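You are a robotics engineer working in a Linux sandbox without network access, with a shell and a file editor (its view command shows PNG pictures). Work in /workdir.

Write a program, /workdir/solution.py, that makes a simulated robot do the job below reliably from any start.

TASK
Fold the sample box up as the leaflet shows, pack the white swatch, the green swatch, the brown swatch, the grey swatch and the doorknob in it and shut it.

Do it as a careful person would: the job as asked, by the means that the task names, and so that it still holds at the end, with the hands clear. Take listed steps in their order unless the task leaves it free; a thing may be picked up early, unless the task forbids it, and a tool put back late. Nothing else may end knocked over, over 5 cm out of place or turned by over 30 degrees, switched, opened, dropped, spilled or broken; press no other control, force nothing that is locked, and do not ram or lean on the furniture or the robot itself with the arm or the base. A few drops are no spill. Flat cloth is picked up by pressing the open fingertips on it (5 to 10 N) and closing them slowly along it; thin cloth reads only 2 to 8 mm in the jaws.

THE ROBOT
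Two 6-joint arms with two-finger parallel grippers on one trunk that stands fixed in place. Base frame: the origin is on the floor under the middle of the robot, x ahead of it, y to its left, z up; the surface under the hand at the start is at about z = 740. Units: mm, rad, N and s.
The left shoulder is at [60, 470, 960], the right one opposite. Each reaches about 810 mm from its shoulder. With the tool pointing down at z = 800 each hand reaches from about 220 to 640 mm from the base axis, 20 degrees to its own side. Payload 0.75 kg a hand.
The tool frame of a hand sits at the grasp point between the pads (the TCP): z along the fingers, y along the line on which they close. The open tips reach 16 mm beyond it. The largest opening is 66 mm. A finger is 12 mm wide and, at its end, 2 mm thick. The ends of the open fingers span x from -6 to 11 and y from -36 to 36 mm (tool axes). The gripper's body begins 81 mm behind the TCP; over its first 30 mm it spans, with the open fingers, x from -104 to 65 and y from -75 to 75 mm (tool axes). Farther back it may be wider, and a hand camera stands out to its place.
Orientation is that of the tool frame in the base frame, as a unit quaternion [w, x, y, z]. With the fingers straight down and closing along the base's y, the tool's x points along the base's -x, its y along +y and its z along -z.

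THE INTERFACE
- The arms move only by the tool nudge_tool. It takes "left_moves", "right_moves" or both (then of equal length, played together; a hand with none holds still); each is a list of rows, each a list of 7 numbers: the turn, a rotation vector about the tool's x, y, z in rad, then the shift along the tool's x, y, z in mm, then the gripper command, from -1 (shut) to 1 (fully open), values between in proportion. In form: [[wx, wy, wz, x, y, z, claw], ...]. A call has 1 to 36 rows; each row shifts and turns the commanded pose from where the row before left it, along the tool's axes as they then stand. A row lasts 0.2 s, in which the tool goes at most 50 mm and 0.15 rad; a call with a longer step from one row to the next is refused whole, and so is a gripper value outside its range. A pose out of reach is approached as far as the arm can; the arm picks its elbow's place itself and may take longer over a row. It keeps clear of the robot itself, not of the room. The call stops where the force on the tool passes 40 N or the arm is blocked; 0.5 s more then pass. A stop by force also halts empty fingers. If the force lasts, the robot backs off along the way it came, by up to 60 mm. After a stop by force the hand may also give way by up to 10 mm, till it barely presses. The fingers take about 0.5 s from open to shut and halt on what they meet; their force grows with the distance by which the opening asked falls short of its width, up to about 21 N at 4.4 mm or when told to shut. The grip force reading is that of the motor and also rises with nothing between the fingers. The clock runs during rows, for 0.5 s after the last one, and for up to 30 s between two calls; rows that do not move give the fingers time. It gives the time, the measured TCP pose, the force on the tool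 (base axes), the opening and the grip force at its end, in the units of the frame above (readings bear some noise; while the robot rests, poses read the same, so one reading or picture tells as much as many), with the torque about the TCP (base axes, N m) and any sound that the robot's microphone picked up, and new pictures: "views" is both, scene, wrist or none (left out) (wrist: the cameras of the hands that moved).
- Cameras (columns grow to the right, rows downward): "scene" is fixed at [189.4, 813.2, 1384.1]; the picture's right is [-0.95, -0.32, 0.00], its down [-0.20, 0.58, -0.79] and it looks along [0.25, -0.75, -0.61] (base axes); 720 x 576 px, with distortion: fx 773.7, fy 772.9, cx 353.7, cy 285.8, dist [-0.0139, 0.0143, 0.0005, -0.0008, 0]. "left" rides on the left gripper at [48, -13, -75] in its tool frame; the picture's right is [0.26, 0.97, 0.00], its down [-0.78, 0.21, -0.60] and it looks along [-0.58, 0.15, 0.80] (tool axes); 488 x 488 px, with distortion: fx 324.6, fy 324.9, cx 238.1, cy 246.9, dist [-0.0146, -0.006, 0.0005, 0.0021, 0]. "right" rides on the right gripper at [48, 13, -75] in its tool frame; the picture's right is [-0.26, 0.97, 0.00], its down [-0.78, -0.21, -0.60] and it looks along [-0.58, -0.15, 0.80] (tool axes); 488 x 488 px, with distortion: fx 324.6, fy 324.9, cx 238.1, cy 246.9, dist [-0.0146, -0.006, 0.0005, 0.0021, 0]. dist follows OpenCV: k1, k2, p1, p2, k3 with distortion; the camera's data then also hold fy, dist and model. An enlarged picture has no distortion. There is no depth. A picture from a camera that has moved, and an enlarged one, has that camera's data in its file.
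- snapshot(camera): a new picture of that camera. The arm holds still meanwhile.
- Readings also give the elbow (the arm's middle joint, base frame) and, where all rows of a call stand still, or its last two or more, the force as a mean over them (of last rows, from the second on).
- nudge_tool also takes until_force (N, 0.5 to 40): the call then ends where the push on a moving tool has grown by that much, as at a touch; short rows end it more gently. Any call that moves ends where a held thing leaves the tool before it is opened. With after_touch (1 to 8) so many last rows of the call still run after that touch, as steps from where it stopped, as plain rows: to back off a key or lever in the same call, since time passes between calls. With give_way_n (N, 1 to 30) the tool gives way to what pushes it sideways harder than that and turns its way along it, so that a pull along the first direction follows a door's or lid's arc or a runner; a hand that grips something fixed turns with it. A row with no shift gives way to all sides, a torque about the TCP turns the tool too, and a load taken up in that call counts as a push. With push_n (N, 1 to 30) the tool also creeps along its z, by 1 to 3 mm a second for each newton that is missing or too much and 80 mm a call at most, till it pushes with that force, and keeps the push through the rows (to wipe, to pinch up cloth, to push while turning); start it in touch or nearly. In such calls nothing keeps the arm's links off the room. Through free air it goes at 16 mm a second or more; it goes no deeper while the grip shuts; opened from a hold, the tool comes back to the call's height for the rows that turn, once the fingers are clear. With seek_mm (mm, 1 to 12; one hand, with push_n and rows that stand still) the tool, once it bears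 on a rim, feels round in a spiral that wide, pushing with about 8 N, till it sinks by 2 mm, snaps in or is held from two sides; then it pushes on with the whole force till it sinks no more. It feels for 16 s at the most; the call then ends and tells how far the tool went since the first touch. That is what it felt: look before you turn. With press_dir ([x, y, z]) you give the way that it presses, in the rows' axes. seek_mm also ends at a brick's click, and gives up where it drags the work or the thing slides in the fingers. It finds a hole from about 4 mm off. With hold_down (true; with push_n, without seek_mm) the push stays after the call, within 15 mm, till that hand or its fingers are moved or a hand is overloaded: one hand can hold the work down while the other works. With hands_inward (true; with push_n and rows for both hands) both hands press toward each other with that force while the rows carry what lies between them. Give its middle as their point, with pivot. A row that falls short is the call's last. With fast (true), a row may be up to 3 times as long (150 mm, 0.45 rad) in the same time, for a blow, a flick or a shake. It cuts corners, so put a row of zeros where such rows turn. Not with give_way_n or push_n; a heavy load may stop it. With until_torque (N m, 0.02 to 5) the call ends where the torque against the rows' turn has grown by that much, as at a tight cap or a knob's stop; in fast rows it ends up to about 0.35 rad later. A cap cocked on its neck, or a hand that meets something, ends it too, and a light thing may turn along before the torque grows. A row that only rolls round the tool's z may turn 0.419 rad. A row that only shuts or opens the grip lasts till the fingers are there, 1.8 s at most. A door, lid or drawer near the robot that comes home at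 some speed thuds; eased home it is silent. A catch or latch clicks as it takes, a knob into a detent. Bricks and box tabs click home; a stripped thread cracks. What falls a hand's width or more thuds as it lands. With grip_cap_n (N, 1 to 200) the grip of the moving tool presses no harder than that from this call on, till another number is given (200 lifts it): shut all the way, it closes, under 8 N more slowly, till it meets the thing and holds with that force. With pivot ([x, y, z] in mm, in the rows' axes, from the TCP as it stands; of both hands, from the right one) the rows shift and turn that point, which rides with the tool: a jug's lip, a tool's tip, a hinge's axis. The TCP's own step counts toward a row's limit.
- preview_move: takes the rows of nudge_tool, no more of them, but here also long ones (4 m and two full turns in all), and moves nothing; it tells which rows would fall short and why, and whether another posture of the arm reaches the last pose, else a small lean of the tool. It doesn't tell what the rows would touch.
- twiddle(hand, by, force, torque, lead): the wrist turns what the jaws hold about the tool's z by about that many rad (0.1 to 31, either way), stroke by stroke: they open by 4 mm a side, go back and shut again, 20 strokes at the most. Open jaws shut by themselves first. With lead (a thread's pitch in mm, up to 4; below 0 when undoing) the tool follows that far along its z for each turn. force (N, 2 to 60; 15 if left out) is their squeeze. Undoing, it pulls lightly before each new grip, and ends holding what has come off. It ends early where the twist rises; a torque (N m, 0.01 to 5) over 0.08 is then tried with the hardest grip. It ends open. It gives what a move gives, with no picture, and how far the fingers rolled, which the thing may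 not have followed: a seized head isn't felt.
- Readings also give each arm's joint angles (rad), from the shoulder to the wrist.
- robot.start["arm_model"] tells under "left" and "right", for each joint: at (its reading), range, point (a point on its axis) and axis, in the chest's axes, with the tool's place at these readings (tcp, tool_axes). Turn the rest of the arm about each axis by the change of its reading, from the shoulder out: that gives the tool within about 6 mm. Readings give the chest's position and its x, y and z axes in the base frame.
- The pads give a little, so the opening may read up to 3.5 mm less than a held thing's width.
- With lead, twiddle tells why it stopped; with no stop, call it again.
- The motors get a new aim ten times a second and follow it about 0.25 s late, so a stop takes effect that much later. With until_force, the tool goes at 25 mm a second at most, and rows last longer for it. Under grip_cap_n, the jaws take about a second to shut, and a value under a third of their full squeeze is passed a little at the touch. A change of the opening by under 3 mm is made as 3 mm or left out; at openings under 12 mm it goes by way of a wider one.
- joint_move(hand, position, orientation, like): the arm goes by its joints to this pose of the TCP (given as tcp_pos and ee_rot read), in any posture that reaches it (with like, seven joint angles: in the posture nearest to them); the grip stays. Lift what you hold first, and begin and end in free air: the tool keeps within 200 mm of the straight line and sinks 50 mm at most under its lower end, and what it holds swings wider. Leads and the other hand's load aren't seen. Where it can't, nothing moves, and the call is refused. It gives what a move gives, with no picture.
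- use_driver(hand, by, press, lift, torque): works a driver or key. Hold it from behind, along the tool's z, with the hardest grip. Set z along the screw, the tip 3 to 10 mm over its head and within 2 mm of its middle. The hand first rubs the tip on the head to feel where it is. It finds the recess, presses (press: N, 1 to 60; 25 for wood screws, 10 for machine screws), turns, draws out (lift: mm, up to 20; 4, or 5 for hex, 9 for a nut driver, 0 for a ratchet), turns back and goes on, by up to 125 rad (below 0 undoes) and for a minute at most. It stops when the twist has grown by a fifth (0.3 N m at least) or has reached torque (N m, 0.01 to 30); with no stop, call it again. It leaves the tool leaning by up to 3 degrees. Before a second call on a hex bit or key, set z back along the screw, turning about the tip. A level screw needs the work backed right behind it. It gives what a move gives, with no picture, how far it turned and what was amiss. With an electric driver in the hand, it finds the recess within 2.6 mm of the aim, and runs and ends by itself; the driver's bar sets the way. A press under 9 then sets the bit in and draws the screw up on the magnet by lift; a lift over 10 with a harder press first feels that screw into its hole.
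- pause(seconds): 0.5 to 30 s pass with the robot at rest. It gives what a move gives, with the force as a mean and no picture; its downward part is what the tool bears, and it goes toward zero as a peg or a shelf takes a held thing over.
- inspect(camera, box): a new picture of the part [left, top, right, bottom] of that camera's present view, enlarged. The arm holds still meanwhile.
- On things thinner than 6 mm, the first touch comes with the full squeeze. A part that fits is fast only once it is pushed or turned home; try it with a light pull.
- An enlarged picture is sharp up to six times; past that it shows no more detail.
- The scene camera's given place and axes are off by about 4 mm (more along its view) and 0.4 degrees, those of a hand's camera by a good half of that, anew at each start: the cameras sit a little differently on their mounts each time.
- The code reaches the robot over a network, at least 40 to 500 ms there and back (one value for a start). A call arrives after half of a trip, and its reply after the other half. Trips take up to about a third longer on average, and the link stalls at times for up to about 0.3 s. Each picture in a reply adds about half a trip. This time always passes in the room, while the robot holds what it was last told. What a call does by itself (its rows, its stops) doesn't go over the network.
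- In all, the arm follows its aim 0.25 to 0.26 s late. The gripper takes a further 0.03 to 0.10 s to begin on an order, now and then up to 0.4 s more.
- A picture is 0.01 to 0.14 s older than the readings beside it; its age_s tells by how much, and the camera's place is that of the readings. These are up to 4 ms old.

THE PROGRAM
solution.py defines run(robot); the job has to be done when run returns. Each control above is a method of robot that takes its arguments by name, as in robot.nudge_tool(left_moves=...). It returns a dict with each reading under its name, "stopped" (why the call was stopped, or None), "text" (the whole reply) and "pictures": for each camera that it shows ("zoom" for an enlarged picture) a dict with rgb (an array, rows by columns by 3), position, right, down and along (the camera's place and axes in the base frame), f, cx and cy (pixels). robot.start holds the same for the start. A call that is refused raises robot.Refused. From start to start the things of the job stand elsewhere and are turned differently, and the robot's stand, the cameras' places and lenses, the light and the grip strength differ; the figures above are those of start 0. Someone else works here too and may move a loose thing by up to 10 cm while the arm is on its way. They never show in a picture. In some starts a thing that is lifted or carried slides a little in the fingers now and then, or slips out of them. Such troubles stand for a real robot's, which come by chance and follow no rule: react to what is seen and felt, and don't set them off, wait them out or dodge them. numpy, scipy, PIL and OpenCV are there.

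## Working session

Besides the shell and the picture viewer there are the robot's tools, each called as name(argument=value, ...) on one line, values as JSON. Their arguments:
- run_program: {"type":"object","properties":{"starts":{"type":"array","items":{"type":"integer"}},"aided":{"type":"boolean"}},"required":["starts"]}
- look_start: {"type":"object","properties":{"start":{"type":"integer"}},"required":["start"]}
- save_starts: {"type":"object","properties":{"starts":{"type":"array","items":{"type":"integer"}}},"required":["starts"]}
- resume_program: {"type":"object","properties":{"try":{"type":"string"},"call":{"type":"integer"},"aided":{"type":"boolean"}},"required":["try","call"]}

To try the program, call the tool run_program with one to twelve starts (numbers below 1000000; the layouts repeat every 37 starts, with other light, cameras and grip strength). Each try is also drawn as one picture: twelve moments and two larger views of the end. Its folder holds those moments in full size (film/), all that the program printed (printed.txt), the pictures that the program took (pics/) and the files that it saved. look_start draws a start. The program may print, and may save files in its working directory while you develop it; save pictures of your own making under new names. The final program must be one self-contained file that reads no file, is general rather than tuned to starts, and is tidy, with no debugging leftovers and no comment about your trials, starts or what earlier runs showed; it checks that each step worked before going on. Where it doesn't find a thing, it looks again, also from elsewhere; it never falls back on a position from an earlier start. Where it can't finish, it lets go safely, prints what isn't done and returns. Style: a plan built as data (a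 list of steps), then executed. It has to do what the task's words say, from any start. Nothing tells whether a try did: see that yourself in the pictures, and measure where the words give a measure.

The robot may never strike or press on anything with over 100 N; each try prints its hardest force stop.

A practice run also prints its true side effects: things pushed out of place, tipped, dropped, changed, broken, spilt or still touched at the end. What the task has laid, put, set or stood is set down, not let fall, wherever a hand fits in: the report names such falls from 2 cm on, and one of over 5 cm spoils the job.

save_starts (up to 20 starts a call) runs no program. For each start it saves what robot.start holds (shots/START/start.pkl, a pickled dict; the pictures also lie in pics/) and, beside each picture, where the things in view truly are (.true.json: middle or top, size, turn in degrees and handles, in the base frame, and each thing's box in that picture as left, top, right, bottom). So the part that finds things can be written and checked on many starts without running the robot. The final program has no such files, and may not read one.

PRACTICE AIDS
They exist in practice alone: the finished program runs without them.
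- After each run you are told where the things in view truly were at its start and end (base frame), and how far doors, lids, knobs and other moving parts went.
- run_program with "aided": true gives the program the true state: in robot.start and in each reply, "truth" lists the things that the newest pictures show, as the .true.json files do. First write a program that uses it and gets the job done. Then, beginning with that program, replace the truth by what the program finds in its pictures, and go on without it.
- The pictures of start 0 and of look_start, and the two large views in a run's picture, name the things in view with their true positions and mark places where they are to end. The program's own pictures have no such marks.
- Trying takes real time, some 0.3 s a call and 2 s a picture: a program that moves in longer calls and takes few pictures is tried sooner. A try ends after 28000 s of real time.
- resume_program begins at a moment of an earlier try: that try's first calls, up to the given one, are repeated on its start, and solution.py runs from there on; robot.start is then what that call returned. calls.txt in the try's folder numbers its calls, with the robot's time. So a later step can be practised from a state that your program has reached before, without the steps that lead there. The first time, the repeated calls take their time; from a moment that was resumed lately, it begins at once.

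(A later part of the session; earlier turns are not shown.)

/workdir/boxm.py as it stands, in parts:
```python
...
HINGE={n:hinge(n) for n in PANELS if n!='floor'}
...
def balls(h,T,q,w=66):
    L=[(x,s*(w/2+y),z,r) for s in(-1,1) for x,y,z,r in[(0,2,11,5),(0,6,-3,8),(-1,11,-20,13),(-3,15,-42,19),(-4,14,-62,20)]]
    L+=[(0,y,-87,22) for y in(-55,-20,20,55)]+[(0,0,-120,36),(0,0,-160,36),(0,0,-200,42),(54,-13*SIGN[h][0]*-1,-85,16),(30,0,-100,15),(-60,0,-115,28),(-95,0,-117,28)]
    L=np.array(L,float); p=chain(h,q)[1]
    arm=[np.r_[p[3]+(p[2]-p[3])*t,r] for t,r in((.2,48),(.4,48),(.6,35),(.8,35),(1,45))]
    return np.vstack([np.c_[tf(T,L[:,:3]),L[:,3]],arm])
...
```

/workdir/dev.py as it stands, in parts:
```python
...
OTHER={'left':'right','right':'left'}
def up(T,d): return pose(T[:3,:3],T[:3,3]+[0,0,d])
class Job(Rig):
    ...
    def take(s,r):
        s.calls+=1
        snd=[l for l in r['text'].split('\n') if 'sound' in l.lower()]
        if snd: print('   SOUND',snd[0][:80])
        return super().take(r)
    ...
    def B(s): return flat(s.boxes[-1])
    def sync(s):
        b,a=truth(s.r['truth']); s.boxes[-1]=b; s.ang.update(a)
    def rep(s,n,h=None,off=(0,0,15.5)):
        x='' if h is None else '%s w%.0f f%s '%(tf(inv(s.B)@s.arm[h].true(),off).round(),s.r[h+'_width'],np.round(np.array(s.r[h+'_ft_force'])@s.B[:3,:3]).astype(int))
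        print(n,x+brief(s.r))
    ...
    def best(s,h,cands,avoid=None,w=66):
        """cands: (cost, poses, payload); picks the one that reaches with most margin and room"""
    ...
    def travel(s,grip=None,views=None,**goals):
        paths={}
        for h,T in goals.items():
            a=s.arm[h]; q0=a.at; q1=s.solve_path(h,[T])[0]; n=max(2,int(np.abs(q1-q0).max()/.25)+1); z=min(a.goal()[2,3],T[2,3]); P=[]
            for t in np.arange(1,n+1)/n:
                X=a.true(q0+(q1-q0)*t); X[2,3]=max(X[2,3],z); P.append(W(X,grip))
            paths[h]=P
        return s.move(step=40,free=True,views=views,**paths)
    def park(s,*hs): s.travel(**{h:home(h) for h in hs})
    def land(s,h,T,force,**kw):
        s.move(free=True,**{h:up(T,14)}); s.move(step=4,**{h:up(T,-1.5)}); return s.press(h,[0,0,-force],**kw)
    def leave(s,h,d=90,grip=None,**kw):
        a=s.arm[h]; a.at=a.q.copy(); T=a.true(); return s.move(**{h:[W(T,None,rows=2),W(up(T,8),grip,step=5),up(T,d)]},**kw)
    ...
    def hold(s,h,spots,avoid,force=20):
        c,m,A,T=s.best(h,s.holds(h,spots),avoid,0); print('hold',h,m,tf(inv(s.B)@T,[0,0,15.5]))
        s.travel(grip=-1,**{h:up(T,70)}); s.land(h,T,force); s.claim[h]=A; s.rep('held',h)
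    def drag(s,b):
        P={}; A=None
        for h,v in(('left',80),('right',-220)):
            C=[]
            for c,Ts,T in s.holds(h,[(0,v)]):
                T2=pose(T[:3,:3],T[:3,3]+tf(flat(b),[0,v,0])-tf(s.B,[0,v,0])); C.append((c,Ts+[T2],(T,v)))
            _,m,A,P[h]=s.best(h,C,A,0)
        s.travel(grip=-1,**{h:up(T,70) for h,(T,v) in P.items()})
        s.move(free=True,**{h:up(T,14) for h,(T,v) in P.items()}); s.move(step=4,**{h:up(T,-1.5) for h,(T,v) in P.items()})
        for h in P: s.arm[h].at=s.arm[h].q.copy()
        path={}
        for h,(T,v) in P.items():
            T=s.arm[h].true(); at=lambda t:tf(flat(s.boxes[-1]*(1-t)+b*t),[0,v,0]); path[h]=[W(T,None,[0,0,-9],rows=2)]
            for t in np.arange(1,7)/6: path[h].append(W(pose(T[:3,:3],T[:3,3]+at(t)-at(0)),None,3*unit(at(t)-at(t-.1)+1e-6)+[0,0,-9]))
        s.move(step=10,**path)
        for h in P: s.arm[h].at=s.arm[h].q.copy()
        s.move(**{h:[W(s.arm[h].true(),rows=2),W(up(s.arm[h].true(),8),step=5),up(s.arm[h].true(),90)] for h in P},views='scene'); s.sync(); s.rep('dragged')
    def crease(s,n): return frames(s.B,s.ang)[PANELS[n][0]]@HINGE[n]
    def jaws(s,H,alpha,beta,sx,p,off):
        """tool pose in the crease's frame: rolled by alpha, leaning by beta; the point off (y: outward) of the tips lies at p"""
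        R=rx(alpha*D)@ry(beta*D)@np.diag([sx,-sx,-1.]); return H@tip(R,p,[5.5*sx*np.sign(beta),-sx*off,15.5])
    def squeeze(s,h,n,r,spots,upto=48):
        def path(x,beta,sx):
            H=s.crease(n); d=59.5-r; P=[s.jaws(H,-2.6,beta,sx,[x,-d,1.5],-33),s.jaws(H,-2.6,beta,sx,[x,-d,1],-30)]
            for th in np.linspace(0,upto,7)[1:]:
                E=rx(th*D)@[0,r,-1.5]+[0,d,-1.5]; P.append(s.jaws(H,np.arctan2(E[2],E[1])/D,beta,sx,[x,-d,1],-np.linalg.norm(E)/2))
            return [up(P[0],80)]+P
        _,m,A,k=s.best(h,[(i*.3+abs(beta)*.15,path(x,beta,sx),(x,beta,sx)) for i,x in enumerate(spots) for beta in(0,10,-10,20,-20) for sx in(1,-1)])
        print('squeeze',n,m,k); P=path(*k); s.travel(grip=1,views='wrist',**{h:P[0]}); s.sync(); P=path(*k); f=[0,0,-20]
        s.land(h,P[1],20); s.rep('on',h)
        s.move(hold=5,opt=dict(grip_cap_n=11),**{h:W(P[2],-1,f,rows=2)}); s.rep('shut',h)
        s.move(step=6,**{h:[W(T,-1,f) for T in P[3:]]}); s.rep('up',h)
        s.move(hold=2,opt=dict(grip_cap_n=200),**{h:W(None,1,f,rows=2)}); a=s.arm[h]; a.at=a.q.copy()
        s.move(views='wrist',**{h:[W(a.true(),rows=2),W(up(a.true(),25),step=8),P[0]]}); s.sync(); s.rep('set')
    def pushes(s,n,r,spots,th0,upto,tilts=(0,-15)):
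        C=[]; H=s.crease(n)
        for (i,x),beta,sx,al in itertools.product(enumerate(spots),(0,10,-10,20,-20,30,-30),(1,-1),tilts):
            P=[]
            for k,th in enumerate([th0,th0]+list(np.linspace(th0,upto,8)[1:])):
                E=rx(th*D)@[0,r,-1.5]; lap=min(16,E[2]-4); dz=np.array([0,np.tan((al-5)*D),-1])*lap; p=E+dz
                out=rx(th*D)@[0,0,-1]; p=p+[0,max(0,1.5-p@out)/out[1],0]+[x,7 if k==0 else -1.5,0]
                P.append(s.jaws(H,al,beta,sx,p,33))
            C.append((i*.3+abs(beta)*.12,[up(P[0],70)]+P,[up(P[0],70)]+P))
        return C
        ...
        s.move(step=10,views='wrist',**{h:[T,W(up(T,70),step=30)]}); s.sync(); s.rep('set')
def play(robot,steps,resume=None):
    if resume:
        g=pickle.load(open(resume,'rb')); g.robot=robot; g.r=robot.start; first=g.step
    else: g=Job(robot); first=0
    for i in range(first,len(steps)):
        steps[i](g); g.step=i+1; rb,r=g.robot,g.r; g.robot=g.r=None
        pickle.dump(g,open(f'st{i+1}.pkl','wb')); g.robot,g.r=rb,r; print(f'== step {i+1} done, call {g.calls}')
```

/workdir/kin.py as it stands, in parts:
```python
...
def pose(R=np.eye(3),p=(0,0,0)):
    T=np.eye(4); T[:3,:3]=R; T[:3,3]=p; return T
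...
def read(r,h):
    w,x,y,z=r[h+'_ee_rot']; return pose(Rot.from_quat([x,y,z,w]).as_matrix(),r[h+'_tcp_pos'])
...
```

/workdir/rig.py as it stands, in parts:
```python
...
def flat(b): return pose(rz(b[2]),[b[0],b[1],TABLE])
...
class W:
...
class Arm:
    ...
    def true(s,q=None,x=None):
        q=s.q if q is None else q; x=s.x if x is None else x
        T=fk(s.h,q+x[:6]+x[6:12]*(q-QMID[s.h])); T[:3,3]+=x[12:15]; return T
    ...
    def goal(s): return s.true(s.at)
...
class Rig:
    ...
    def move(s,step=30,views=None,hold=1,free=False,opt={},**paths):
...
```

run_program(starts=[0], aided=true)

```text
start 0: the program crashed; ended at 75 s after 25 calls; force stops 0; side effects: none; picture: runs/015_start0/film.png
truly, at the start (base frame, mm): sample box middle [403.0, 48.0, 741.0], turned 162.0 degrees; white swatch middle [587.0, 275.0, 749.0], turned 50.0 degrees; sample box inside top [402.0, 47.0, 743.0], turned 162.0 degrees; green swatch middle [374.0, 354.0, 749.0], turned -99.0 degrees; brown swatch middle [550.0, 411.0, 749.0], turned 48.0 degrees; grey swatch middle [320.0, -428.0, 749.0], turned -66.0 degrees; doorknob middle [465.0, -490.0, 751.0], turned -36.0 degrees; sample box back wall middle [367.0, -63.0, 741.0], turned to -0.0 degrees (shut 90.0, open 0.0); sample box right front ear middle [313.0, 200.0, 741.0], turned to -0.0 degrees (shut 90.0, open 0.0); sample box lid middle [333.0, -170.0, 741.0], turned to 0.0 degrees (shut 90.0, open 0.0); sample box right side middle [277.0, 89.0, 741.0], turned to 0.0 degrees (shut 90.0, open 0.0); sample box right back ear middle [241.0, -23.0, 741.0], turned to 0.0 degrees (shut 90.0, open 0.0); sample box right lid wing middle [216.0, -136.0, 741.0], turned to 0.0 degrees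 (shut 90.0, open 0.0); sample box front wall middle [439.0, 160.0, 741.0], turned to -0.0 degrees (shut 90.0, open 0.0); sample box wall top middle [447.0, 187.0, 741.0], turned to -0.0 degrees (shut 90.0, open 0.0); sample box inner wall middle [456.0, 214.0, 741.0], turned to -0.0 degrees (shut 90.0, open 0.0)
truly, at the end (base frame, mm): sample box middle [429.0, 58.0, 742.0], turned 175.0 degrees; white swatch middle [587.0, 275.0, 749.0], turned 50.0 degrees; sample box inside top [429.0, 56.0, 743.0], turned 175.0 degrees; green swatch middle [374.0, 354.0, 749.0], turned -99.0 degrees; brown swatch middle [550.0, 411.0, 749.0], turned 48.0 degrees; grey swatch middle [320.0, -428.0, 749.0], turned -66.0 degrees; doorknob middle [465.0, -490.0, 751.0], turned -36.0 degrees; sample box right side middle [298.0, 69.0, 748.0], turned to 14.0 degrees (shut 90.0, open 0.0); sample box right front ear middle [308.0, 186.0, 748.0], turned to -0.3 degrees (shut 90.0, open 0.0); sample box right back ear middle [288.0, -48.0, 748.0], turned to -0.0 degrees (shut 90.0, open 0.0); sample box front wall middle [439.0, 175.0, 742.0], turned to 0.1 degrees (shut 90.0, open 0.0); sample box wall top middle [441.0, 203.0, 742.0], turned to -0.0 degrees (shut 90.0, open 0.0); sample box inner wall middle [443.0, 232.0, 742.0], turned to -0.0 degrees (shut 90.0, open 0.0); sample box back wall middle [419.0, -59.0, 742.0], turned to 0.0 degrees (shut 90.0, open 0.0); sample box lid flap middle [401.0, -278.0, 742.0], turned to 0.0 degrees (shut 90.0, open 0.0); sample box right lid wing middle [288.0, -164.0, 742.0], turned to 1.0 degrees (shut 90.0, open 0.0)
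truly, parts that move: sample box back wall turns from 90 (shut) to 0 (open) degrees: -0 at the start, -0 to -0 on the way, 0 at the end; sample box right front ear turns from 90 (shut) to 0 (open) degrees: -0 at the start, -0.3 to -0 on the way, -0.3 at the end; sample box lid turns from 90 (shut) to 0 (open) degrees: 0 at the start, 0 to 0 on the way, 0 at the end; sample box right side turns from 90 (shut) to 0 (open) degrees: 0 at the start, 0 to 15.8 on the way, 14 at the end; sample box right back ear turns from 90 (shut) to 0 (open) degrees: 0 at the start, 0 to 0 on the way, -0 at the end; sample box right lid wing turns from 90 (shut) to 0 (open) degrees: 0 at the start, 0 to 1 on the way, 1 at the end; sample box front wall turns from 90 (shut) to 0 (open) degrees: -0 at the start, -0 to 0.1 on the way, 0.1 at the end; sample box wall top turns from 90 (shut) to 0 (open) degrees: -0 at the start, -0 to -0 on the way, -0 at the end
left [-0.1  0.   0.6  0.3 -1.2 -0.9] [2.  1.3 2.3] [0.3 0.8 0.4 0.1 0.1 0.3]
right [-0.2 -0.8  1.   1.9 -2.1  1.4] [-0.1  1.8  1.2] [0.3 0.8 0.4 0.1 0.1 0.3]
cost 41.4
== step 1 done, call 11
dragged box[416, 55, 742] y-7 t0
== step 2 done, call 16
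squeeze near side (16, 15, 60) (40, 0, 1)
on [-130.   40.   -0.] w66 f[-1 -1 23] box[416, 55, 742] y-7 t0
shut [-128.   40.   -0.] w58 f[-7  5 21] box[415, 55, 741] y-7 t0
up [-117.   40.    8.] w23 f[-1  0  9] box[416, 55, 742] y-7 t0 nS=16
set box[429, 58, 742] y-5 t0 nS=14 nW=1
== step 3 done, call 25
Traceback (most recent call last):
  File "solution.py", line 10, in run
    play(robot,[calibrate,lambda g:g.drag(np.array([410,50,0.])),lambda g:(g.park('right'),g.squeeze('left','near side',51,[20,40,60,0])),lambda g:g.squeeze('left','far side',51,[-40,-60,-20]),sides])
    ~~~~^^^^^^^^^^^^^^^^^^^^^^^^^^^^^^^^^^^^^^^^^^^^^^^^^^^^^^^^^^^^^^^^^^^^^^^^^^^^^^^^^^^^^^^^^^^^^^^^^^^^^^^^^^^^^^^^^^^^^^^^^^^^^^^^^^^^^^^^^^^^^^^^^^^^^^^^^^^^^^^^^^^^^^^^^^^^^^^^^^^^^^^^^^^^^^^^
  File "/workdir/dev.py", line 116, in play
    steps[i](g); g.step=i+1; rb,r=g.robot,g.r; g.robot=g.r=None
    ~~~~~~~~^^^
  File "solution.py", line 10, in <lambda>
    play(robot,[calibrate,lambda g:g.drag(np.array([410,50,0.])),lambda g:(g.park('right'),g.squeeze('left','near side',51,[20,40,60,0])),lambda g:g.squeeze('left','far side',51,[-40,-60,-20]),sides])
                                                                                                                                                   ~~~~~~~~~^^^^^^^^^^^^^^^^^^^^^^^^^^^^^^^^^^^^
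  File "/workdir/dev.py", line 90, in squeeze
    _,m,A,k=s.best(h,[(i*.3+abs(beta)*.15,path(x,beta,sx),(x,beta,sx)) for i,x in enumerate(spots) for beta in(0,10,-10,20,-20) for sx in(1,-1)])
            ~~~~~~^^^^^^^^^^^^^^^^^^^^^^^^^^^^^^^^^^^^^^^^^^^^^^^^^^^^^^^^^^^^^^^^^^^^^^^^^^^^^^^^^^^^^^^^^^^^^^^^^^^^^^^^^^^^^^^^^^^^^^^^^^^^^^^
  File "/workdir/dev.py", line 37, in best
    if not out: raise RuntimeError(h+' cannot reach')
                ^^^^^^^^^^^^^^^^^^^^^^^^^^^^^^^^^^^^^
RuntimeError: left cannot reach
```

```bash
cd /workdir && python3 - <<'EOF'
s=open('dev.py').read()
a=s.index("    def squeeze(s"); b=s.index("    def pushes(s")
s=s[:a]+'''    def stroke(s,H,k,r,th0,th1,a0=-2.6,amax=32):
        """poses and openings that carry the flap's end from th0 to th1 while the inner tip stays on the parent"""
        x,beta,sx,d=k; out=[]
        end=lambda th:(rx(th*D)@[0,r,-1.5]+[0,d,-1.5])[1:]
        E=end(th0); h=max(0,(rx(-a0*D)@[0,*E])[2])
        for th in np.linspace(th0,th1,max(2,int((th1-th0)/6)+1)):
            E=end(th); rho=np.hypot(*E); al=np.clip(np.arctan2(E[1],E[0])/D-np.arcsin(min(1,h/rho))/D,a0,amax)
            _,y,z=rx(-al*D)@[0,*E]; w=y-z*np.tan(5*D); out.append((s.jaws(H,al,beta,sx,[x,-d,1],-w/2),w,al,th))
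        return out
    def fold(s,h,n,r,spots,upto=105,cap=14,bias=4,press=24,d=None,seq=None):
        d=59.5-r if d is None else d
        def path(k):
            H=s.crease(n); P=[s.jaws(H,a,k[1],k[2],[k[0],-d,1.5],-w/2) for a,w in((-2.6,66),(-2.6,40),(15,66),(32,66),(32,24))]
            return [up(P[0],60)]+P
        _,m,A,k=s.best(h,[(i*.3+abs(beta)*.15,path((x,beta,sx,d)),(x,beta,sx,d)) for i,x in enumerate(spots) for beta in(0,8,-8,16,-16,24,-24) for sx in(1,-1)])
        print('fold',n,m,k); P=path(k); s.travel(grip=1,views='wrist',**{h:P[0]}); s.sync(); P=path(k); H=s.crease(n)
        s.land(h,P[1],press); f=np.array([0,0,-press]); G=lambda w:np.clip(w/33-1,-1,1); th0=s.ang.get(n,0)
        for th1 in seq or (28,50,78,upto):
            S=s.stroke(H,k,r,th0,th1); fb=f-H[:3,1]*bias
            s.move(hold=3,step=3,opt=dict(grip_cap_n=cap),**{h:[W(S[0][0],G(S[0][1]-5),fb,rows=2)]}); s.rep(' shut',h)
            s.move(step=4,views='wrist',**{h:[W(T,G(w-np.interp(th,[70,95],[5,1])),fb) for T,w,al,th in S[1:]]}); s.rep(' up %.0f a%.0f w%.0f'%(th1,S[-1][2],S[-1][1]),h)
            s.move(step=5,views='wrist',**{h:[W(s.jaws(H,S[-1][2],k[1],k[2],[k[0],-d,1],-33),1,f),W(s.jaws(H,-2.6,k[1],k[2],[k[0],-d,1],-33),1,f,step=8)]}); s.sync(); th0=s.ang[n]; s.rep(' set',h)
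        s.leave(h,70,views='wrist'); s.sync(); s.rep('left')
'''+s[b:]
s=s.replace("""        s.move(step=10,**path)
""","""        s.move(step=10,**path)
        for h in P: print(h,'lag',(s.arm[h].goal()-s.arm[h].true())[:3,3],s.r[h+'_ft_force'])
        s.rep('drag')
""")
open('dev.py','w').write(s)
EOF
cat > solution.py <<'EOF'
import sys; sys.path.insert(0,'/workdir')
from dev import *
def run(robot):
    play(robot,[calibrate,lambda g:g.drag(np.array([410,50,0.])),lambda g:(g.park('right'),g.fold('left','near side',51,[20,40,60,0])),lambda g:g.fold('left','far side',51,[-40,-60,-20])],'/workdir/runs/015_start0/st1.pkl')
EOF
ls runs/015_start0
```

```text
calls.txt
film
film.png
pics
printed.txt
solution.py
st1.pkl
st2.pkl
st3.pkl
```

resume_program(try="015_start0", call=11, aided=true)

```text
start 0: the program crashed; ended at 99 s after 23 calls; force stops 1, the hardest at 40 N; side effects: none; picture: runs/016_start0/film.png
truly, at the start (base frame, mm): sample box middle [403.0, 48.0, 741.0], turned 162.0 degrees; white swatch middle [587.0, 275.0, 749.0], turned 50.0 degrees; sample box inside top [402.0, 47.0, 743.0], turned 162.0 degrees; green swatch middle [374.0, 354.0, 749.0], turned -99.0 degrees; brown swatch middle [550.0, 411.0, 749.0], turned 48.0 degrees; grey swatch middle [320.0, -428.0, 749.0], turned -66.0 degrees; doorknob middle [465.0, -490.0, 751.0], turned -36.0 degrees; sample box back wall middle [367.0, -63.0, 741.0], turned to -0.0 degrees (shut 90.0, open 0.0); sample box right front ear middle [313.0, 200.0, 741.0], turned to -0.0 degrees (shut 90.0, open 0.0); sample box lid middle [333.0, -170.0, 741.0], turned to 0.0 degrees (shut 90.0, open 0.0); sample box right side middle [277.0, 89.0, 741.0], turned to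 0.0 degrees (shut 90.0, open 0.0); sample box right back ear middle [241.0, -23.0, 741.0], turned to 0.0 degrees (shut 90.0, open 0.0); sample box right lid wing middle [216.0, -136.0, 741.0], turned to 0.0 degrees (shut 90.0, open 0.0); sample box front wall middle [439.0, 160.0, 741.0], turned to -0.0 degrees (shut 90.0, open 0.0); sample box wall top middle [447.0, 187.0, 741.0], turned to -0.0 degrees (shut 90.0, open 0.0); sample box inner wall middle [456.0, 214.0, 741.0], turned to -0.0 degrees (shut 90.0, open 0.0)
truly, at the end (base frame, mm): sample box middle [427.0, 53.0, 742.0], turned 174.0 degrees; white swatch middle [587.0, 275.0, 749.0], turned 50.0 degrees; sample box inside top [427.0, 51.0, 743.0], turned 174.0 degrees; green swatch middle [374.0, 354.0, 749.0], turned -99.0 degrees; brown swatch middle [550.0, 411.0, 749.0], turned 48.0 degrees; grey swatch middle [320.0, -428.0, 749.0], turned -66.0 degrees; doorknob middle [465.0, -490.0, 751.0], turned -36.0 degrees; sample box right side middle [297.0, 66.0, 750.0], turned to 19.8 degrees (shut 90.0, open 0.0); sample box right front ear middle [309.0, 183.0, 750.0], turned to 0.0 degrees (shut 90.0, open 0.0); sample box right back ear middle [285.0, -50.0, 750.0], turned to 0.0 degrees (shut 90.0, open 0.0); sample box front wall middle [439.0, 170.0, 742.0], turned to 0.1 degrees (shut 90.0, open 0.0); sample box wall top middle [442.0, 198.0, 742.0], turned to -0.0 degrees (shut 90.0, open 0.0); sample box back wall middle [415.0, -64.0, 741.0], turned to -0.0 degrees (shut 90.0, open 0.0); sample box inner wall middle [444.0, 226.0, 742.0], turned to -0.0 degrees (shut 90.0, open 0.0); sample box lid flap middle [393.0, -282.0, 742.0], turned to 0.0 degrees (shut 90.0, open 0.0); sample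 box right lid wing middle [282.0, -166.0, 742.0], turned to 0.1 degrees (shut 90.0, open 0.0)
truly, parts that move: sample box back wall turns from 90 (shut) to 0 (open) degrees: -0 at the start, -0 to -0 on the way, -0 at the end; sample box right front ear turns from 90 (shut) to 0 (open) degrees: -0 at the start, -0 to -0 on the way, 0 at the end; sample box lid turns from 90 (shut) to 0 (open) degrees: 0 at the start, 0 to 0 on the way, 0 at the end; sample box right side turns from 90 (shut) to 0 (open) degrees: 0 at the start, 0 to 47.2 on the way, 19.8 at the end; sample box right back ear turns from 90 (shut) to 0 (open) degrees: 0 at the start, 0 to 0 on the way, 0 at the end; sample box right lid wing turns from 90 (shut) to 0 (open) degrees: 0 at the start, 0 to 0.1 on the way, 0.1 at the end; sample box front wall turns from 90 (shut) to 0 (open) degrees: -0 at the start, -0 to 0.1 on the way, 0.1 at the end; sample box wall top turns from 90 (shut) to 0 (open) degrees: -0 at the start, -0 to -0 on the way, -0 at the end
0 nS=17
 shut [-131.   23.   -0.] w50 f[-10   7  23] box[418, 54, 742] y-6 t0 nS=17
 up 78 a32 w40 [-124.   21.   14.] w46 f[-17  11  29] box[421, 52, 741] y-6 t0 nS=47
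 set [-139.   23.   -0.] w66 f[ 6 -8 10] box[423, 52, 742] y-6 t0 nS=21
 shut [-133.   23.   -0.] w48 f[-9  6 22] box[420, 54, 742] y-6 t0 nS=21
STOP stopped in row 28 (left hand): the force on the tool passed its limit at 40 N (the readings are from after the
 up 105 a32 w19 [-119.   18.   16.] w56 f[ 6 -5  3] box[433, 47, 741] y-6 t0 nS=21
 set [-141.   26.    0.] w66 f[ 5 -5  4] box[427, 53, 741] y-6 t0 nS=20
left box[427, 53, 742] y-6 t0 nS=20
== step 3 done, call 34
Traceback (most recent call last):
  File "solution.py", line 4, in run
    play(robot,[calibrate,lambda g:g.drag(np.array([410,50,0.])),lambda g:(g.park('right'),g.fold('left','near side',51,[20,40,60,0])),lambda g:g.fold('left','far side',51,[-40,-60,-20])],'/workdir/runs/015_start0/st1.pkl')
    ~~~~^^^^^^^^^^^^^^^^^^^^^^^^^^^^^^^^^^^^^^^^^^^^^^^^^^^^^^^^^^^^^^^^^^^^^^^^^^^^^^^^^^^^^^^^^^^^^^^^^^^^^^^^^^^^^^^^^^^^^^^^^^^^^^^^^^^^^^^^^^^^^^^^^^^^^^^^^^^^^^^^^^^^^^^^^^^^^^^^^^^^^^^^^^^^^^^^^^^^^^^^^^^^^^^^^^^^^^^
  File "/workdir/dev.py", line 128, in play
    steps[i](g); g.step=i+1; rb,r=g.robot,g.r; g.robot=g.r=None
    ~~~~~~~~^^^
  File "solution.py", line 4, in <lambda>
    play(robot,[calibrate,lambda g:g.drag(np.array([410,50,0.])),lambda g:(g.park('right'),g.fold('left','near side',51,[20,40,60,0])),lambda g:g.fold('left','far side',51,[-40,-60,-20])],'/workdir/runs/015_start0/st1.pkl')
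                                                                                                                                                ~~~~~~^^^^^^^^^^^^^^^^^^^^^^^^^^^^^^^^^^^^
  File "/workdir/dev.py", line 100, in fold
    _,m,A,k=s.best(h,[(i*.3+abs(beta)*.15,path((x,beta,sx,d)),(x,beta,sx,d)) for i,x in enumerate(spots) for beta in(0,8,-8,16,-16,24,-24) for sx in(1,-1)])
            ~~~~~~^^^^^^^^^^^^^^^^^^^^^^^^^^^^^^^^^^^^^^^^^^^^^^^^^^^^^^^^^^^^^^^^^^^^^^^^^^^^^^^^^^^^^^^^^^^^^^^^^^^^^^^^^^^^^^^^^^^^^^^^^^^^^^^^^^^^^^^^^^
  File "/workdir/dev.py", line 37, in best
    if not out: raise RuntimeError(h+' cannot reach')
                ^^^^^^^^^^^^^^^^^^^^^^^^^^^^^^^^^^^^^
RuntimeError: left cannot reach
```

```bash
cd /workdir && head -24 runs/016_start0/printed.txt | cut -c1-160; ls runs/016_start0/pics | grep png | tr '\n' ' '
```

```text
left lag [-2.5 -4.4 -0.3] [9.2, -3.4, 1.8]
right lag [ 5.2 -5.8  0.1] [-12.2, -4.3, 13.8]
drag box[415, 56, 742] y-7 t0
dragged box[415, 56, 742] y-7 t0
== step 2 done, call 16
fold near side (16, 11, 60) (20, 0, 1, 8.5)
 shut [-130.   22.   -0.] w57 f[-12  10  27] box[413, 56, 741] y-7 t0
 up 28 a21 w58 [-127.   22.   11.] w55 f[-14  11  25] box[414, 56, 741] y-7 t0 nS=27
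 set [-133.   22.   -0.] w66 f[ 3 -5 11] box[416, 55, 741] y-6 t0 nS=7
 shut [-130.   22.   -0.] w55 f[-9  5 24] box[414, 56, 741] y-6 t0 nS=8
 up 50 a32 w55 [-122.   21.   15.] w52 f[-14  11  26] box[417, 54, 741] y-6 t0 nS=43
 set [-134.   22.    0.] w65 f[ 7 -8 10] box[419, 53, 742] y-6 t0 nS=17
 shut [-131.   23.   -0.] w50 f[-10   7  23] box[418, 54, 742] y-6 t0 nS=17
 up 78 a32 w40 [-124.   21.   14.] w46 f[-17  11  29] box[421, 52, 741] y-6 t0 nS=47
 set [-139.   23.   -0.] w66 f[ 6 -8 10] box[423, 52, 742] y-6 t0 nS=21
 shut [-133.   23.   -0.] w48 f[-9  6 22] box[420, 54, 742] y-6 t0 nS=21
STOP stopped in row 28 (left hand): the force on the tool passed its limit at 40 N (the readings are from after the
 up 105 a32 w19 [-119.   18.   16.] w56 f[ 6 -5  3] box[433, 47, 741] y-6 t0 nS=21
 set [-141.   26.    0.] w66 f[ 5 -5  4] box[427, 53, 741] y-6 t0 nS=20
left box[427, 53, 742] y-6 t0 nS=20
== step 3 done, call 34
Traceback (most recent call last):
024_scene.png 026_left.png 032_left.png 034_left.png 036_left.png 038_left.png 040_left.png 042_left.png 044_left.png 046_left.png 047_left.png 
```

```bash
cd /workdir && tail -3 runs/016_start0/calls.txt && cat > solution.py <<'EOF'
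import sys; sys.path.insert(0,'/workdir')
from dev import *
def test(g):
    g.sync()
    _,m,A1,P1=g.best('left',g.pushes('near side',51,[40,60,20],g.ang['near side'],120,(-20,-10))); print(m)
    g.park('left'); g.hold('right',[(-50,-120),(-50,-160),(-50,-200)],A1,25); g.sync()
    for to,wait in((60,0),(90,0),(90,10),(110,0),(125,0),(140,0)):
        _,m,A1,P=g.best('left',g.pushes('near side',51,[40,60,20],g.ang['near side'],to,(-20,-10) if to<100 else (0,15,30)),g.claim['right'])
        h='left'; g.travel(grip=1,**{h:P[0]}); g.move(free=True,**{h:P[1]}); g.move(step=5,views='wrist',**{h:P[2:]}); g.rep('pushed',h)
        if wait: g.take(g.robot.pause(seconds=wait))
        H=g.crease('near side'); T=pose(P[-1][:3,:3],P[-1][:3,3]+H[:3,1]*50)
        g.move(step=10,views='wrist',**{h:[T,W(up(T,50),step=30)]}); g.sync(); g.rep('set')
    for i in range(2): g.take(g.robot.pause(seconds=20)); g.rep('later')
def run(robot):
    play(robot,[0,0,0,test],'/workdir/runs/016_start0/st3.pkl')
EOF
```

```text
32 93.2 s nudge_tool
33 96.6 s nudge_tool
34 98.9 s nudge_tool
```

resume_program(try="016_start0", call=34, aided=true)

```text
start 0: the program ran to its end; ended at 223 s after 32 calls; force stops 1, the hardest at 40 N; side effects: sample box lid is still touched; picture: runs/017_start0/film.png
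truly, at the start (base frame, mm): sample box middle [403.0, 48.0, 741.0], turned 162.0 degrees; white swatch middle [587.0, 275.0, 749.0], turned 50.0 degrees; sample box inside top [402.0, 47.0, 743.0], turned 162.0 degrees; green swatch middle [374.0, 354.0, 749.0], turned -99.0 degrees; brown swatch middle [550.0, 411.0, 749.0], turned 48.0 degrees; grey swatch middle [320.0, -428.0, 749.0], turned -66.0 degrees; doorknob middle [465.0, -490.0, 751.0], turned -36.0 degrees; sample box back wall middle [367.0, -63.0, 741.0], turned to -0.0 degrees (shut 90.0, open 0.0); sample box right front ear middle [313.0, 200.0, 741.0], turned to -0.0 degrees (shut 90.0, open 0.0); sample box lid middle [333.0, -170.0, 741.0], turned to 0.0 degrees (shut 90.0, open 0.0); sample box right side middle [277.0, 89.0, 741.0], turned to 0.0 degrees (shut 90.0, open 0.0); sample box right back ear middle [241.0, -23.0, 741.0], turned to 0.0 degrees (shut 90.0, open 0.0); sample box right lid wing middle [216.0, -136.0, 741.0], turned to 0.0 degrees (shut 90.0, open 0.0); sample box front wall middle [439.0, 160.0, 741.0], turned to -0.0 degrees (shut 90.0, open 0.0); sample box wall top middle [447.0, 187.0, 741.0], turned to -0.0 degrees (shut 90.0, open 0.0); sample box inner wall middle [456.0, 214.0, 741.0], turned to -0.0 degrees (shut 90.0, open 0.0)
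truly, at the end (base frame, mm): sample box middle [442.0, 46.0, 742.0], turned 171.0 degrees; white swatch middle [587.0, 275.0, 749.0], turned 50.0 degrees; sample box inside top [441.0, 45.0, 743.0], turned 171.0 degrees; green swatch middle [374.0, 354.0, 749.0], turned -99.0 degrees; brown swatch middle [550.0, 411.0, 749.0], turned 48.0 degrees; grey swatch middle [320.0, -428.0, 749.0], turned -66.0 degrees; sample box lid middle [406.0, -180.0, 741.0], turned to 0.0 degrees (shut 90.0, open 0.0); sample box right lid wing middle [285.0, -165.0, 742.0], turned to 0.2 degrees (shut 90.0, open 0.0); sample box right side middle [326.0, 64.0, 765.0], turned to 65.8 degrees (shut 90.0, open 0.0); sample box back wall middle [424.0, -69.0, 741.0], turned to -0.0 degrees (shut 90.0, open 0.0); sample box right back ear middle [308.0, -51.0, 765.0], turned to 0.0 degrees (shut 90.0, open 0.0); sample box right front ear middle [344.0, 181.0, 765.0], turned to -0.1 degrees (shut 90.0, open 0.0); sample box lid flap middle [390.0, -286.0, 741.0], turned to 0.0 degrees (shut 90.0, open 0.0); sample box front wall middle [460.0, 162.0, 742.0], turned to 0.0 degrees (shut 90.0, open 0.0); sample box wall top middle [464.0, 191.0, 742.0], turned to 0.0 degrees (shut 90.0, open 0.0); sample box left lid wing middle [526.0, -202.0, 742.0], turned to 0.0 degrees (shut 90.0, open 0.0)
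truly, parts that move: sample box back wall turns from 90 (shut) to 0 (open) degrees: -0 at the start, -0.1 to 0.7 on the way, -0 at the end; sample box right front ear turns from 90 (shut) to 0 (open) degrees: -0 at the start, -0.1 to -0 on the way, -0.1 at the end; sample box lid turns from 90 (shut) to 0 (open) degrees: 0 at the start, 0 to 0.2 on the way, 0 at the end; sample box right side turns from 90 (shut) to 0 (open) degrees: 0 at the start, 0 to 129 on the way, 65.8 at the end; sample box right back ear turns from 90 (shut) to 0 (open) degrees: 0 at the start, 0 to 0 on the way, 0 at the end; sample box right lid wing turns from 90 (shut) to 0 (open) degrees: 0 at the start, 0 to 0.2 on the way, 0.2 at the end; sample box front wall turns from 90 (shut) to 0 (open) degrees: -0 at the start, -0.2 to 0.1 on the way, 0 at the end; sample box wall top turns from 90 (shut) to 0 (open) degrees: -0 at the start, -0 to -0 on the way, 0 at the end
(31, 33, 60)
hold right (29, 34, 46) [ -50. -200.    4.]
held [ -50. -200.    7.] w0 f[-3 -3 25] box[427, 53, 742] y-6 t0 nS=20
pushed [-106.   37.   32.] w66 f[-7  3 -6] box[429, 52, 743] y-6 t1 nS=44 B=0
set box[430, 52, 742] y-6 t0 nS=22 fBE=1
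pushed [-84.  36.  45.] w66 f[-11   8   2] box[436, 49, 743] y-8 t1 nS=67 B=1
set box[436, 49, 742] y-8 t0 nS=32
pushed [-82.  35.  46.] w66 f[-12   9   1] box[441, 46, 742] y-9 t0 nS=70
set box[441, 46, 742] y-9 t0 nS=41 fBE=1
pushed [-70.  36.  34.] w66 f[-14   8   4] box[442, 46, 742] y-9 t0 nS=96
set box[442, 46, 742] y-9 t0 nS=48
pushed [-61.  37.  30.] w66 f[-12   8   6] box[442, 46, 742] y-9 t0 nS=113
set box[442, 46, 742] y-9 t0 nS=57
pushed [-55.  35.  24.] w66 f[-10   6   8] box[442, 46, 742] y-9 t0 nS=129
set box[442, 46, 742] y-9 t0 nS=66
later box[442, 46, 742] y-9 t0 nS=66
later box[442, 46, 742] y-9 t0 nS=66
== step 4 done, call 66
```

```bash
cd /workdir
cat > solution.py <<'EOF'
import sys; sys.path.insert(0,'/workdir')
from dev import *
def test(g):
    h='left'; n='near side'
    for to,wait in((125,10),(125,30),(125,90),(175,0)):
        g.sync(); H=g.crease(n); C=[]; th0=g.ang[n]
        for beta,sx,x in itertools.product((0,10,-10),(1,-1),(30,)):
            P=[];F=[]
            for k,th in enumerate([th0]+list(np.linspace(th0,to,10))):
                al=np.clip(th-110,-20,30); p=rx(th*D)@[x,38,-1.5-(10 if k==0 else 0)]
                P.append(g.jaws(H,al,beta,sx,p,33)); F.append(H[:3,:3]@rx(th*D)@[0,0,.24*min(th-th0,.43*th+7)])
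            C.append((0,[up(P[0],50)]+P,(P,F)))
        _,m,A,(P,F)=g.best(h,C,g.claim['right'])
        g.travel(grip=1,**{h:up(P[0],50)}); g.move(free=True,**{h:P[0]}); g.move(step=6,views='wrist',**{h:[W(T,1,f) for T,f in zip(P,F)][1:]}); g.rep('pushed',h)
        print('  lag',H[:3,:3].T@(g.arm[h].goal()-g.arm[h].true())[:3,3],'ff',H[:3,:3].T@F[-1])
        while wait>0: g.take(g.robot.pause(seconds=min(wait,30))); wait-=30; g.rep(' w',h)
        T=pose(P[0][:3,:3],P[0][:3,3])
        g.move(step=14,views='wrist',**{h:[W(T,1,f*.5) for T,f in zip(P,F)][::-2]+[W(T),W(up(T,50),step=30)]}); g.sync(); g.rep('set')
    for i in range(2): g.take(g.robot.pause(seconds=30)); g.rep('later')
def run(robot):
    play(robot,[0,0,0,0,test],'/workdir/runs/017_start0/st4.pkl')
EOF
```

```text
(no output)
```

resume_program(try="017_start0", call=66, aided=true)

```text
start 0: the program crashed; ended at 393 s after 17 calls; force stops 0; side effects: sample box lid is still touched; picture: runs/018_start0/film.png
truly, at the start (base frame, mm): sample box middle [403.0, 48.0, 741.0], turned 162.0 degrees; white swatch middle [587.0, 275.0, 749.0], turned 50.0 degrees; sample box inside top [402.0, 47.0, 743.0], turned 162.0 degrees; green swatch middle [374.0, 354.0, 749.0], turned -99.0 degrees; brown swatch middle [550.0, 411.0, 749.0], turned 48.0 degrees; grey swatch middle [320.0, -428.0, 749.0], turned -66.0 degrees; doorknob middle [465.0, -490.0, 751.0], turned -36.0 degrees; sample box back wall middle [367.0, -63.0, 741.0], turned to -0.0 degrees (shut 90.0, open 0.0); sample box right front ear middle [313.0, 200.0, 741.0], turned to -0.0 degrees (shut 90.0, open 0.0); sample box lid middle [333.0, -170.0, 741.0], turned to 0.0 degrees (shut 90.0, open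 0.0); sample box right side middle [277.0, 89.0, 741.0], turned to 0.0 degrees (shut 90.0, open 0.0); sample box right back ear middle [241.0, -23.0, 741.0], turned to 0.0 degrees (shut 90.0, open 0.0); sample box right lid wing middle [216.0, -136.0, 741.0], turned to 0.0 degrees (shut 90.0, open 0.0); sample box front wall middle [439.0, 160.0, 741.0], turned to -0.0 degrees (shut 90.0, open 0.0); sample box wall top middle [447.0, 187.0, 741.0], turned to -0.0 degrees (shut 90.0, open 0.0); sample box inner wall middle [456.0, 214.0, 741.0], turned to -0.0 degrees (shut 90.0, open 0.0)
truly, at the end (base frame, mm): sample box middle [442.0, 46.0, 742.0], turned 171.0 degrees; white swatch middle [587.0, 275.0, 749.0], turned 50.0 degrees; sample box inside top [442.0, 45.0, 743.0], turned 171.0 degrees; green swatch middle [374.0, 354.0, 749.0], turned -99.0 degrees; brown swatch middle [550.0, 411.0, 749.0], turned 48.0 degrees; grey swatch middle [320.0, -428.0, 749.0], turned -66.0 degrees; doorknob middle [465.0, -490.0, 751.0], turned -36.0 degrees; sample box lid middle [406.0, -180.0, 741.0], turned to 0.0 degrees (shut 90.0, open 0.0); sample box right lid wing middle [285.0, -164.0, 742.0], turned to 0.2 degrees (shut 90.0, open 0.0); sample box right side middle [333.0, 64.0, 767.0], turned to 80.1 degrees (shut 90.0, open 0.0); sample box back wall middle [424.0, -69.0, 741.0], turned to -0.0 degrees (shut 90.0, open 0.0); sample box right front ear middle [350.0, 180.0, 767.0], turned to -1.3 degrees (shut 90.0, open 0.0); sample box lid flap middle [390.0, -286.0, 742.0], turned to 0.0 degrees (shut 90.0, open 0.0); sample box front wall middle [461.0, 162.0, 742.0], turned to 0.0 degrees (shut 90.0, open 0.0); sample box left lid wing middle [526.0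, -202.0, 742.0], turned to 0.1 degrees (shut 90.0, open 0.0); sample box wall top middle [465.0, 191.0, 742.0], turned to 0.0 degrees (shut 90.0, open 0.0)
truly, parts that move: sample box back wall turns from 90 (shut) to 0 (open) degrees: -0 at the start, -0.1 to 0.7 on the way, -0 at the end; sample box right front ear turns from 90 (shut) to 0 (open) degrees: -0 at the start, -1.3 to -0 on the way, -1.3 at the end; sample box lid turns from 90 (shut) to 0 (open) degrees: 0 at the start, 0 to 0.2 on the way, 0 at the end; sample box right side turns from 90 (shut) to 0 (open) degrees: 0 at the start, 0 to 135.3 on the way, 80.1 at the end; sample box right back ear turns from 90 (shut) to 0 (open) degrees: 0 at the start, 0 to 0 on the way, 0 at the end; sample box right lid wing turns from 90 (shut) to 0 (open) degrees: 0 at the start, 0 to 0.2 on the way, 0.2 at the end; sample box front wall turns from 90 (shut) to 0 (open) degrees: -0 at the start, -0.2 to 0.1 on the way, 0 at the end; sample box wall top turns from 90 (shut) to 0 (open) degrees: -0 at the start, -0 to -0 on the way, 0 at the end
pushed [-46.  32.  21.] w66 f[-14   6   5] box[442, 46, 742] y-9 t0 nS=134
  lag [-2.2  7.9  3.6] ff [ -0.  -11.6  -8.1]
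 w [-45.  32.  21.] w66 f[-10   2   3] box[442, 46, 742] y-9 t0 nS=135 nFE=-1
set box[442, 46, 742] y-9 t0 nS=80 nFE=-1
pushed [-48.  31.  22.] w66 f[-14   6   4] box[442, 46, 742] y-9 t0 nS=131 nFE=-1
  lag [-1.1  5.5  2.6] ff [-0.  -8.8 -6.2]
 w [-46.  31.  21.] w66 f[-7  0  3] box[442, 46, 742] y-9 t0 nS=134 nFE=-1
set box[442, 46, 742] y-9 t0 nS=80 nFE=-1
pushed [-48.  31.  23.] w66 f[-13   6   4] box[442, 46, 742] y-9 t0 nS=130 nFE=-1
  lag [-0.7  5.6  1.8] ff [-0.  -8.8 -6.2]
 w [-47.  31.  22.] w66 f[-5  0  2] box[442, 46, 742] y-9 t0 nS=133 nFE=-1
 w [-46.  31.  21.] w66 f[-2 -2  2] box[442, 46, 742] y-9 t0 nS=134 nFE=-1
 w [-46.  31.  21.] w66 f[-2 -2  2] box[442, 46, 742] y-9 t0 nS=134 nFE=-1
set box[442, 46, 742] y-9 t0 nS=80 nFE=-1
Traceback (most recent call last):
  File "solution.py", line 21, in run
    play(robot,[0,0,0,0,test],'/workdir/runs/017_start0/st4.pkl')
    ~~~~^^^^^^^^^^^^^^^^^^^^^^^^^^^^^^^^^^^^^^^^^^^^^^^^^^^^^^^^^
  File "/workdir/dev.py", line 128, in play
    steps[i](g); g.step=i+1; rb,r=g.robot,g.r; g.robot=g.r=None
    ~~~~~~~~^^^
  File "solution.py", line 13, in test
    _,m,A,(P,F)=g.best(h,C,g.claim['right'])
                ~~~~~~^^^^^^^^^^^^^^^^^^^^^^
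  File "/workdir/dev.py", line 37, in best
    if not out: raise RuntimeError(h+' cannot reach')
                ^^^^^^^^^^^^^^^^^^^^^^^^^^^^^^^^^^^^^
RuntimeError: left cannot reach
```

```bash
cd /workdir
python3 - <<'EOF'
s=open('dev.py').read()
a=s.index("    def fold(s"); b=s.index("def play(")
s=s[:a]+'''    def prise(s,h,n,r,spots,cap=13,bias=3,press=22,d=None,seq=(28,46)):
        d=59.5-r if d is None else d
        def path(k):
            H=s.crease(n); P=[s.jaws(H,a,k[1],k[2],[k[0],-d,1.5],-w/2) for a,w in((-2.6,66),(15,66),(32,66))]
            return [up(P[0],50)]+P
        _,m,A,k=s.best(h,[(i*.3+abs(beta)*.15,path((x,beta,sx,d)),(x,beta,sx,d)) for i,x in enumerate(spots) for beta in(0,8,-8,16,-16,24,-24) for sx in(1,-1)],s.claim[OTHER[h]])
        print('prise',n,m,k); P=path(k); s.travel(grip=1,views='wrist',**{h:P[0]}); s.sync(); P=path(k); H=s.crease(n)
        s.land(h,P[1],press); f=np.array([0,0,-press]); G=lambda w:np.clip(w/33-1,-1,1); th0=s.ang.get(n,0)
        for th1 in seq:
            S=s.stroke(H,k,r,th0,th1); fb=f-H[:3,1]*bias
            s.move(hold=3,step=3,opt=dict(grip_cap_n=cap),**{h:[W(S[0][0],G(S[0][1]-6),fb,rows=2)]})
            s.move(step=4,hold=8,views='wrist',**{h:[W(T,G(w-6),fb) for T,w,al,th in S[1:]]}); s.rep(' up %.0f a%.0f w%.0f'%(th1,S[-1][2],S[-1][1]),h)
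            s.move(step=5,views='wrist',**{h:[W(s.jaws(H,S[-1][2],k[1],k[2],[k[0],-d,1],-33),1,f),W(s.jaws(H,-2.6,k[1],k[2],[k[0],-d,1],-33),1,f,step=8)]}); s.sync(); th0=s.ang[n]+(s.ang['inner'] if n=='top' else 0); s.rep(' set',h)
        s.leave(h,60)
    def pushes(s,n,r,spots,upto,stiff=4.4,tilts=(0,-12,-24,12)):
        C=[]; H=s.crease(n); th0=s.ang[n]
        for (i,x),beta,sx,al in itertools.product(enumerate(spots),(0,10,-10,20,-20,30,-30),(1,-1),tilts):
            P=[]; lap0=min(17,r*np.sin(th0*D)-3); a=al
            for k,th in enumerate([th0]+list(np.linspace(th0,upto,14))):
                lap=np.interp(th,[th0,85],[lap0,min(lap0,11)]); pad=min(th,85+al) if 0 else max(th,85+al)
                a=al+max(0,th-110)*.8*(al<0); pad=max(th,85+a)
                p=rx(th*D)@[0,r,-1.5]-rx(pad*D)@[0,lap,0]+[x,6*(k==0),0]
                f=H[:3,:3]@rx(th*D)@[0,0,stiff*min(th-th0,.43*th+7)/(r-lap*(th>85+a))]
                P.append(W(s.jaws(H,a,beta,sx,p,33),1,f))
            C.append((i*.3+abs(beta)*.12+al*.05,[up(P[0].T,50)]+[w.T for w in P[::2]],P))
        return C
    def push(s,h,P,n,wait=6):
        s.travel(grip=1,**{h:up(P[0].T,50)}); s.move(free=True,**{h:P[0]}); s.move(step=5,views='wrist',**{h:P[1:]}); s.rep('pushed',h)
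        print('  lag',s.crease(n)[:3,:3].T@(s.arm[h].goal()-s.arm[h].true())[:3,3]); s.take(s.robot.pause(seconds=wait)); s.rep(' held')
        back=[W(w.T,1,w.force*.4) for w in P[-3:5:-2]]; T=pose(back[-1].T[:3,:3],back[-1].T[:3,3]+s.crease(n)[:3,1]*8)
        s.move(step=10,views='wrist',**{h:back+[T,W(up(T,50),step=30)]}); s.sync(); s.rep('set')
'''+s[b:]
open('dev.py','w').write(s)
EOF
cat > t1.py <<'EOF'
from dev import *
g=pickle.load(open('runs/018_start0/../017_start0/st4.pkl','rb'))
h='left'; H=g.crease('far side'); print(g.boxes[-1])
for x in (-60,-80):
  for beta in (0,10,-10,20,-20,30,-30):
    for sx in (1,-1):
        o=[]
        for a,dz in ((-2.6,50),(-2.6,0),(15,0),(32,0)):
            T=up(g.jaws(H,a,beta,sx,[x,-8.5,1.5],-33),dz); q=ik(h,T); o.append(None if q is None else (q/D).round().astype(int).tolist())
        if o[1]: print(x,beta,sx,o)
EOF
python3 t1.py | cut -c1-170 | head
```

```text
[442.   46.   -0.2]
```

```bash
cd /workdir && python3 - <<'EOF'
s=open('dev.py').read()
a=s.index("    def drag(s"); b=s.index("    def crease(s")
s=s[:a]+'''    def shift(s,h,n,b,spots=(0,20,-20,40,-40)):
        th=s.ang[n]; M=flat(b)@inv(s.B); C=[]
        for (i,x),beta,sx in itertools.product(enumerate(spots),(0,10,-10,20,-20),(1,-1)):
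            T=s.jaws(s.crease(n),th-90,beta,sx,rx(th*D)@[x,24,0],0); C.append((i*.3+abs(beta)*.15,[up(T,60),T,M@T,up(M@T,60)],T))
        _,m,A,T=s.best(h,C,None,40); print('shift',m); T=inv(s.B)@T
        s.travel(grip=.3,views='wrist',**{h:up(s.B@T,60)}); s.sync(); b0=s.boxes[-1]
        s.move(step=12,free=True,**{h:s.B@T}); s.move(hold=3,opt=dict(grip_cap_n=200),**{h:W(None,-1,rows=3)}); s.rep('pinched',h)
        s.move(step=8,**{h:[up(flat(b0+(b-b0)*t)@T,1) for t in np.linspace(0,1,5)]}); s.rep('moved',h)
        s.move(views='wrist',**{h:[W(None,.3,rows=3),up(flat(b)@T,60)]}); s.sync(); s.rep('shifted')
    def side(s,h,n,spots,holdspots,upto=135):
        s.prise(h,n,51,spots)
        _,m,A,P=s.best(h,s.pushes(n,51,spots,upto)); print('push',m)
        s.hold(OTHER[h],holdspots,np.vstack([A,s.body(h)])); s.sync(); _,m,A,P=s.best(h,s.pushes(n,51,spots,upto),s.claim[OTHER[h]]); s.push(h,P,n)
    def body(s,h): a=s.arm[h]; return balls(h,a.true(),a.q,s.r[h+'_width'])
    def free(s,h): s.leave(h); s.claim[h]=None; s.park(h)
'''+s[b:]
open('dev.py','w').write(s)
EOF
cat > solution.py <<'EOF'
import sys; sys.path.insert(0,'/workdir')
from dev import *
HS=[(0,-60),(0,-120),(0,-160),(0,-200)]
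def run(robot):
    play(robot,[calibrate,lambda g:(g.side('left','near side',[20,40,60,0],HS,150),g.free('right')),lambda g:g.shift('left','near side',np.array([405,50,0.])),
      lambda g:g.side('left','far side',[-40,-60,-20],HS)],'/workdir/runs/015_start0/st1.pkl')
EOF
```

```text
(no output)
```

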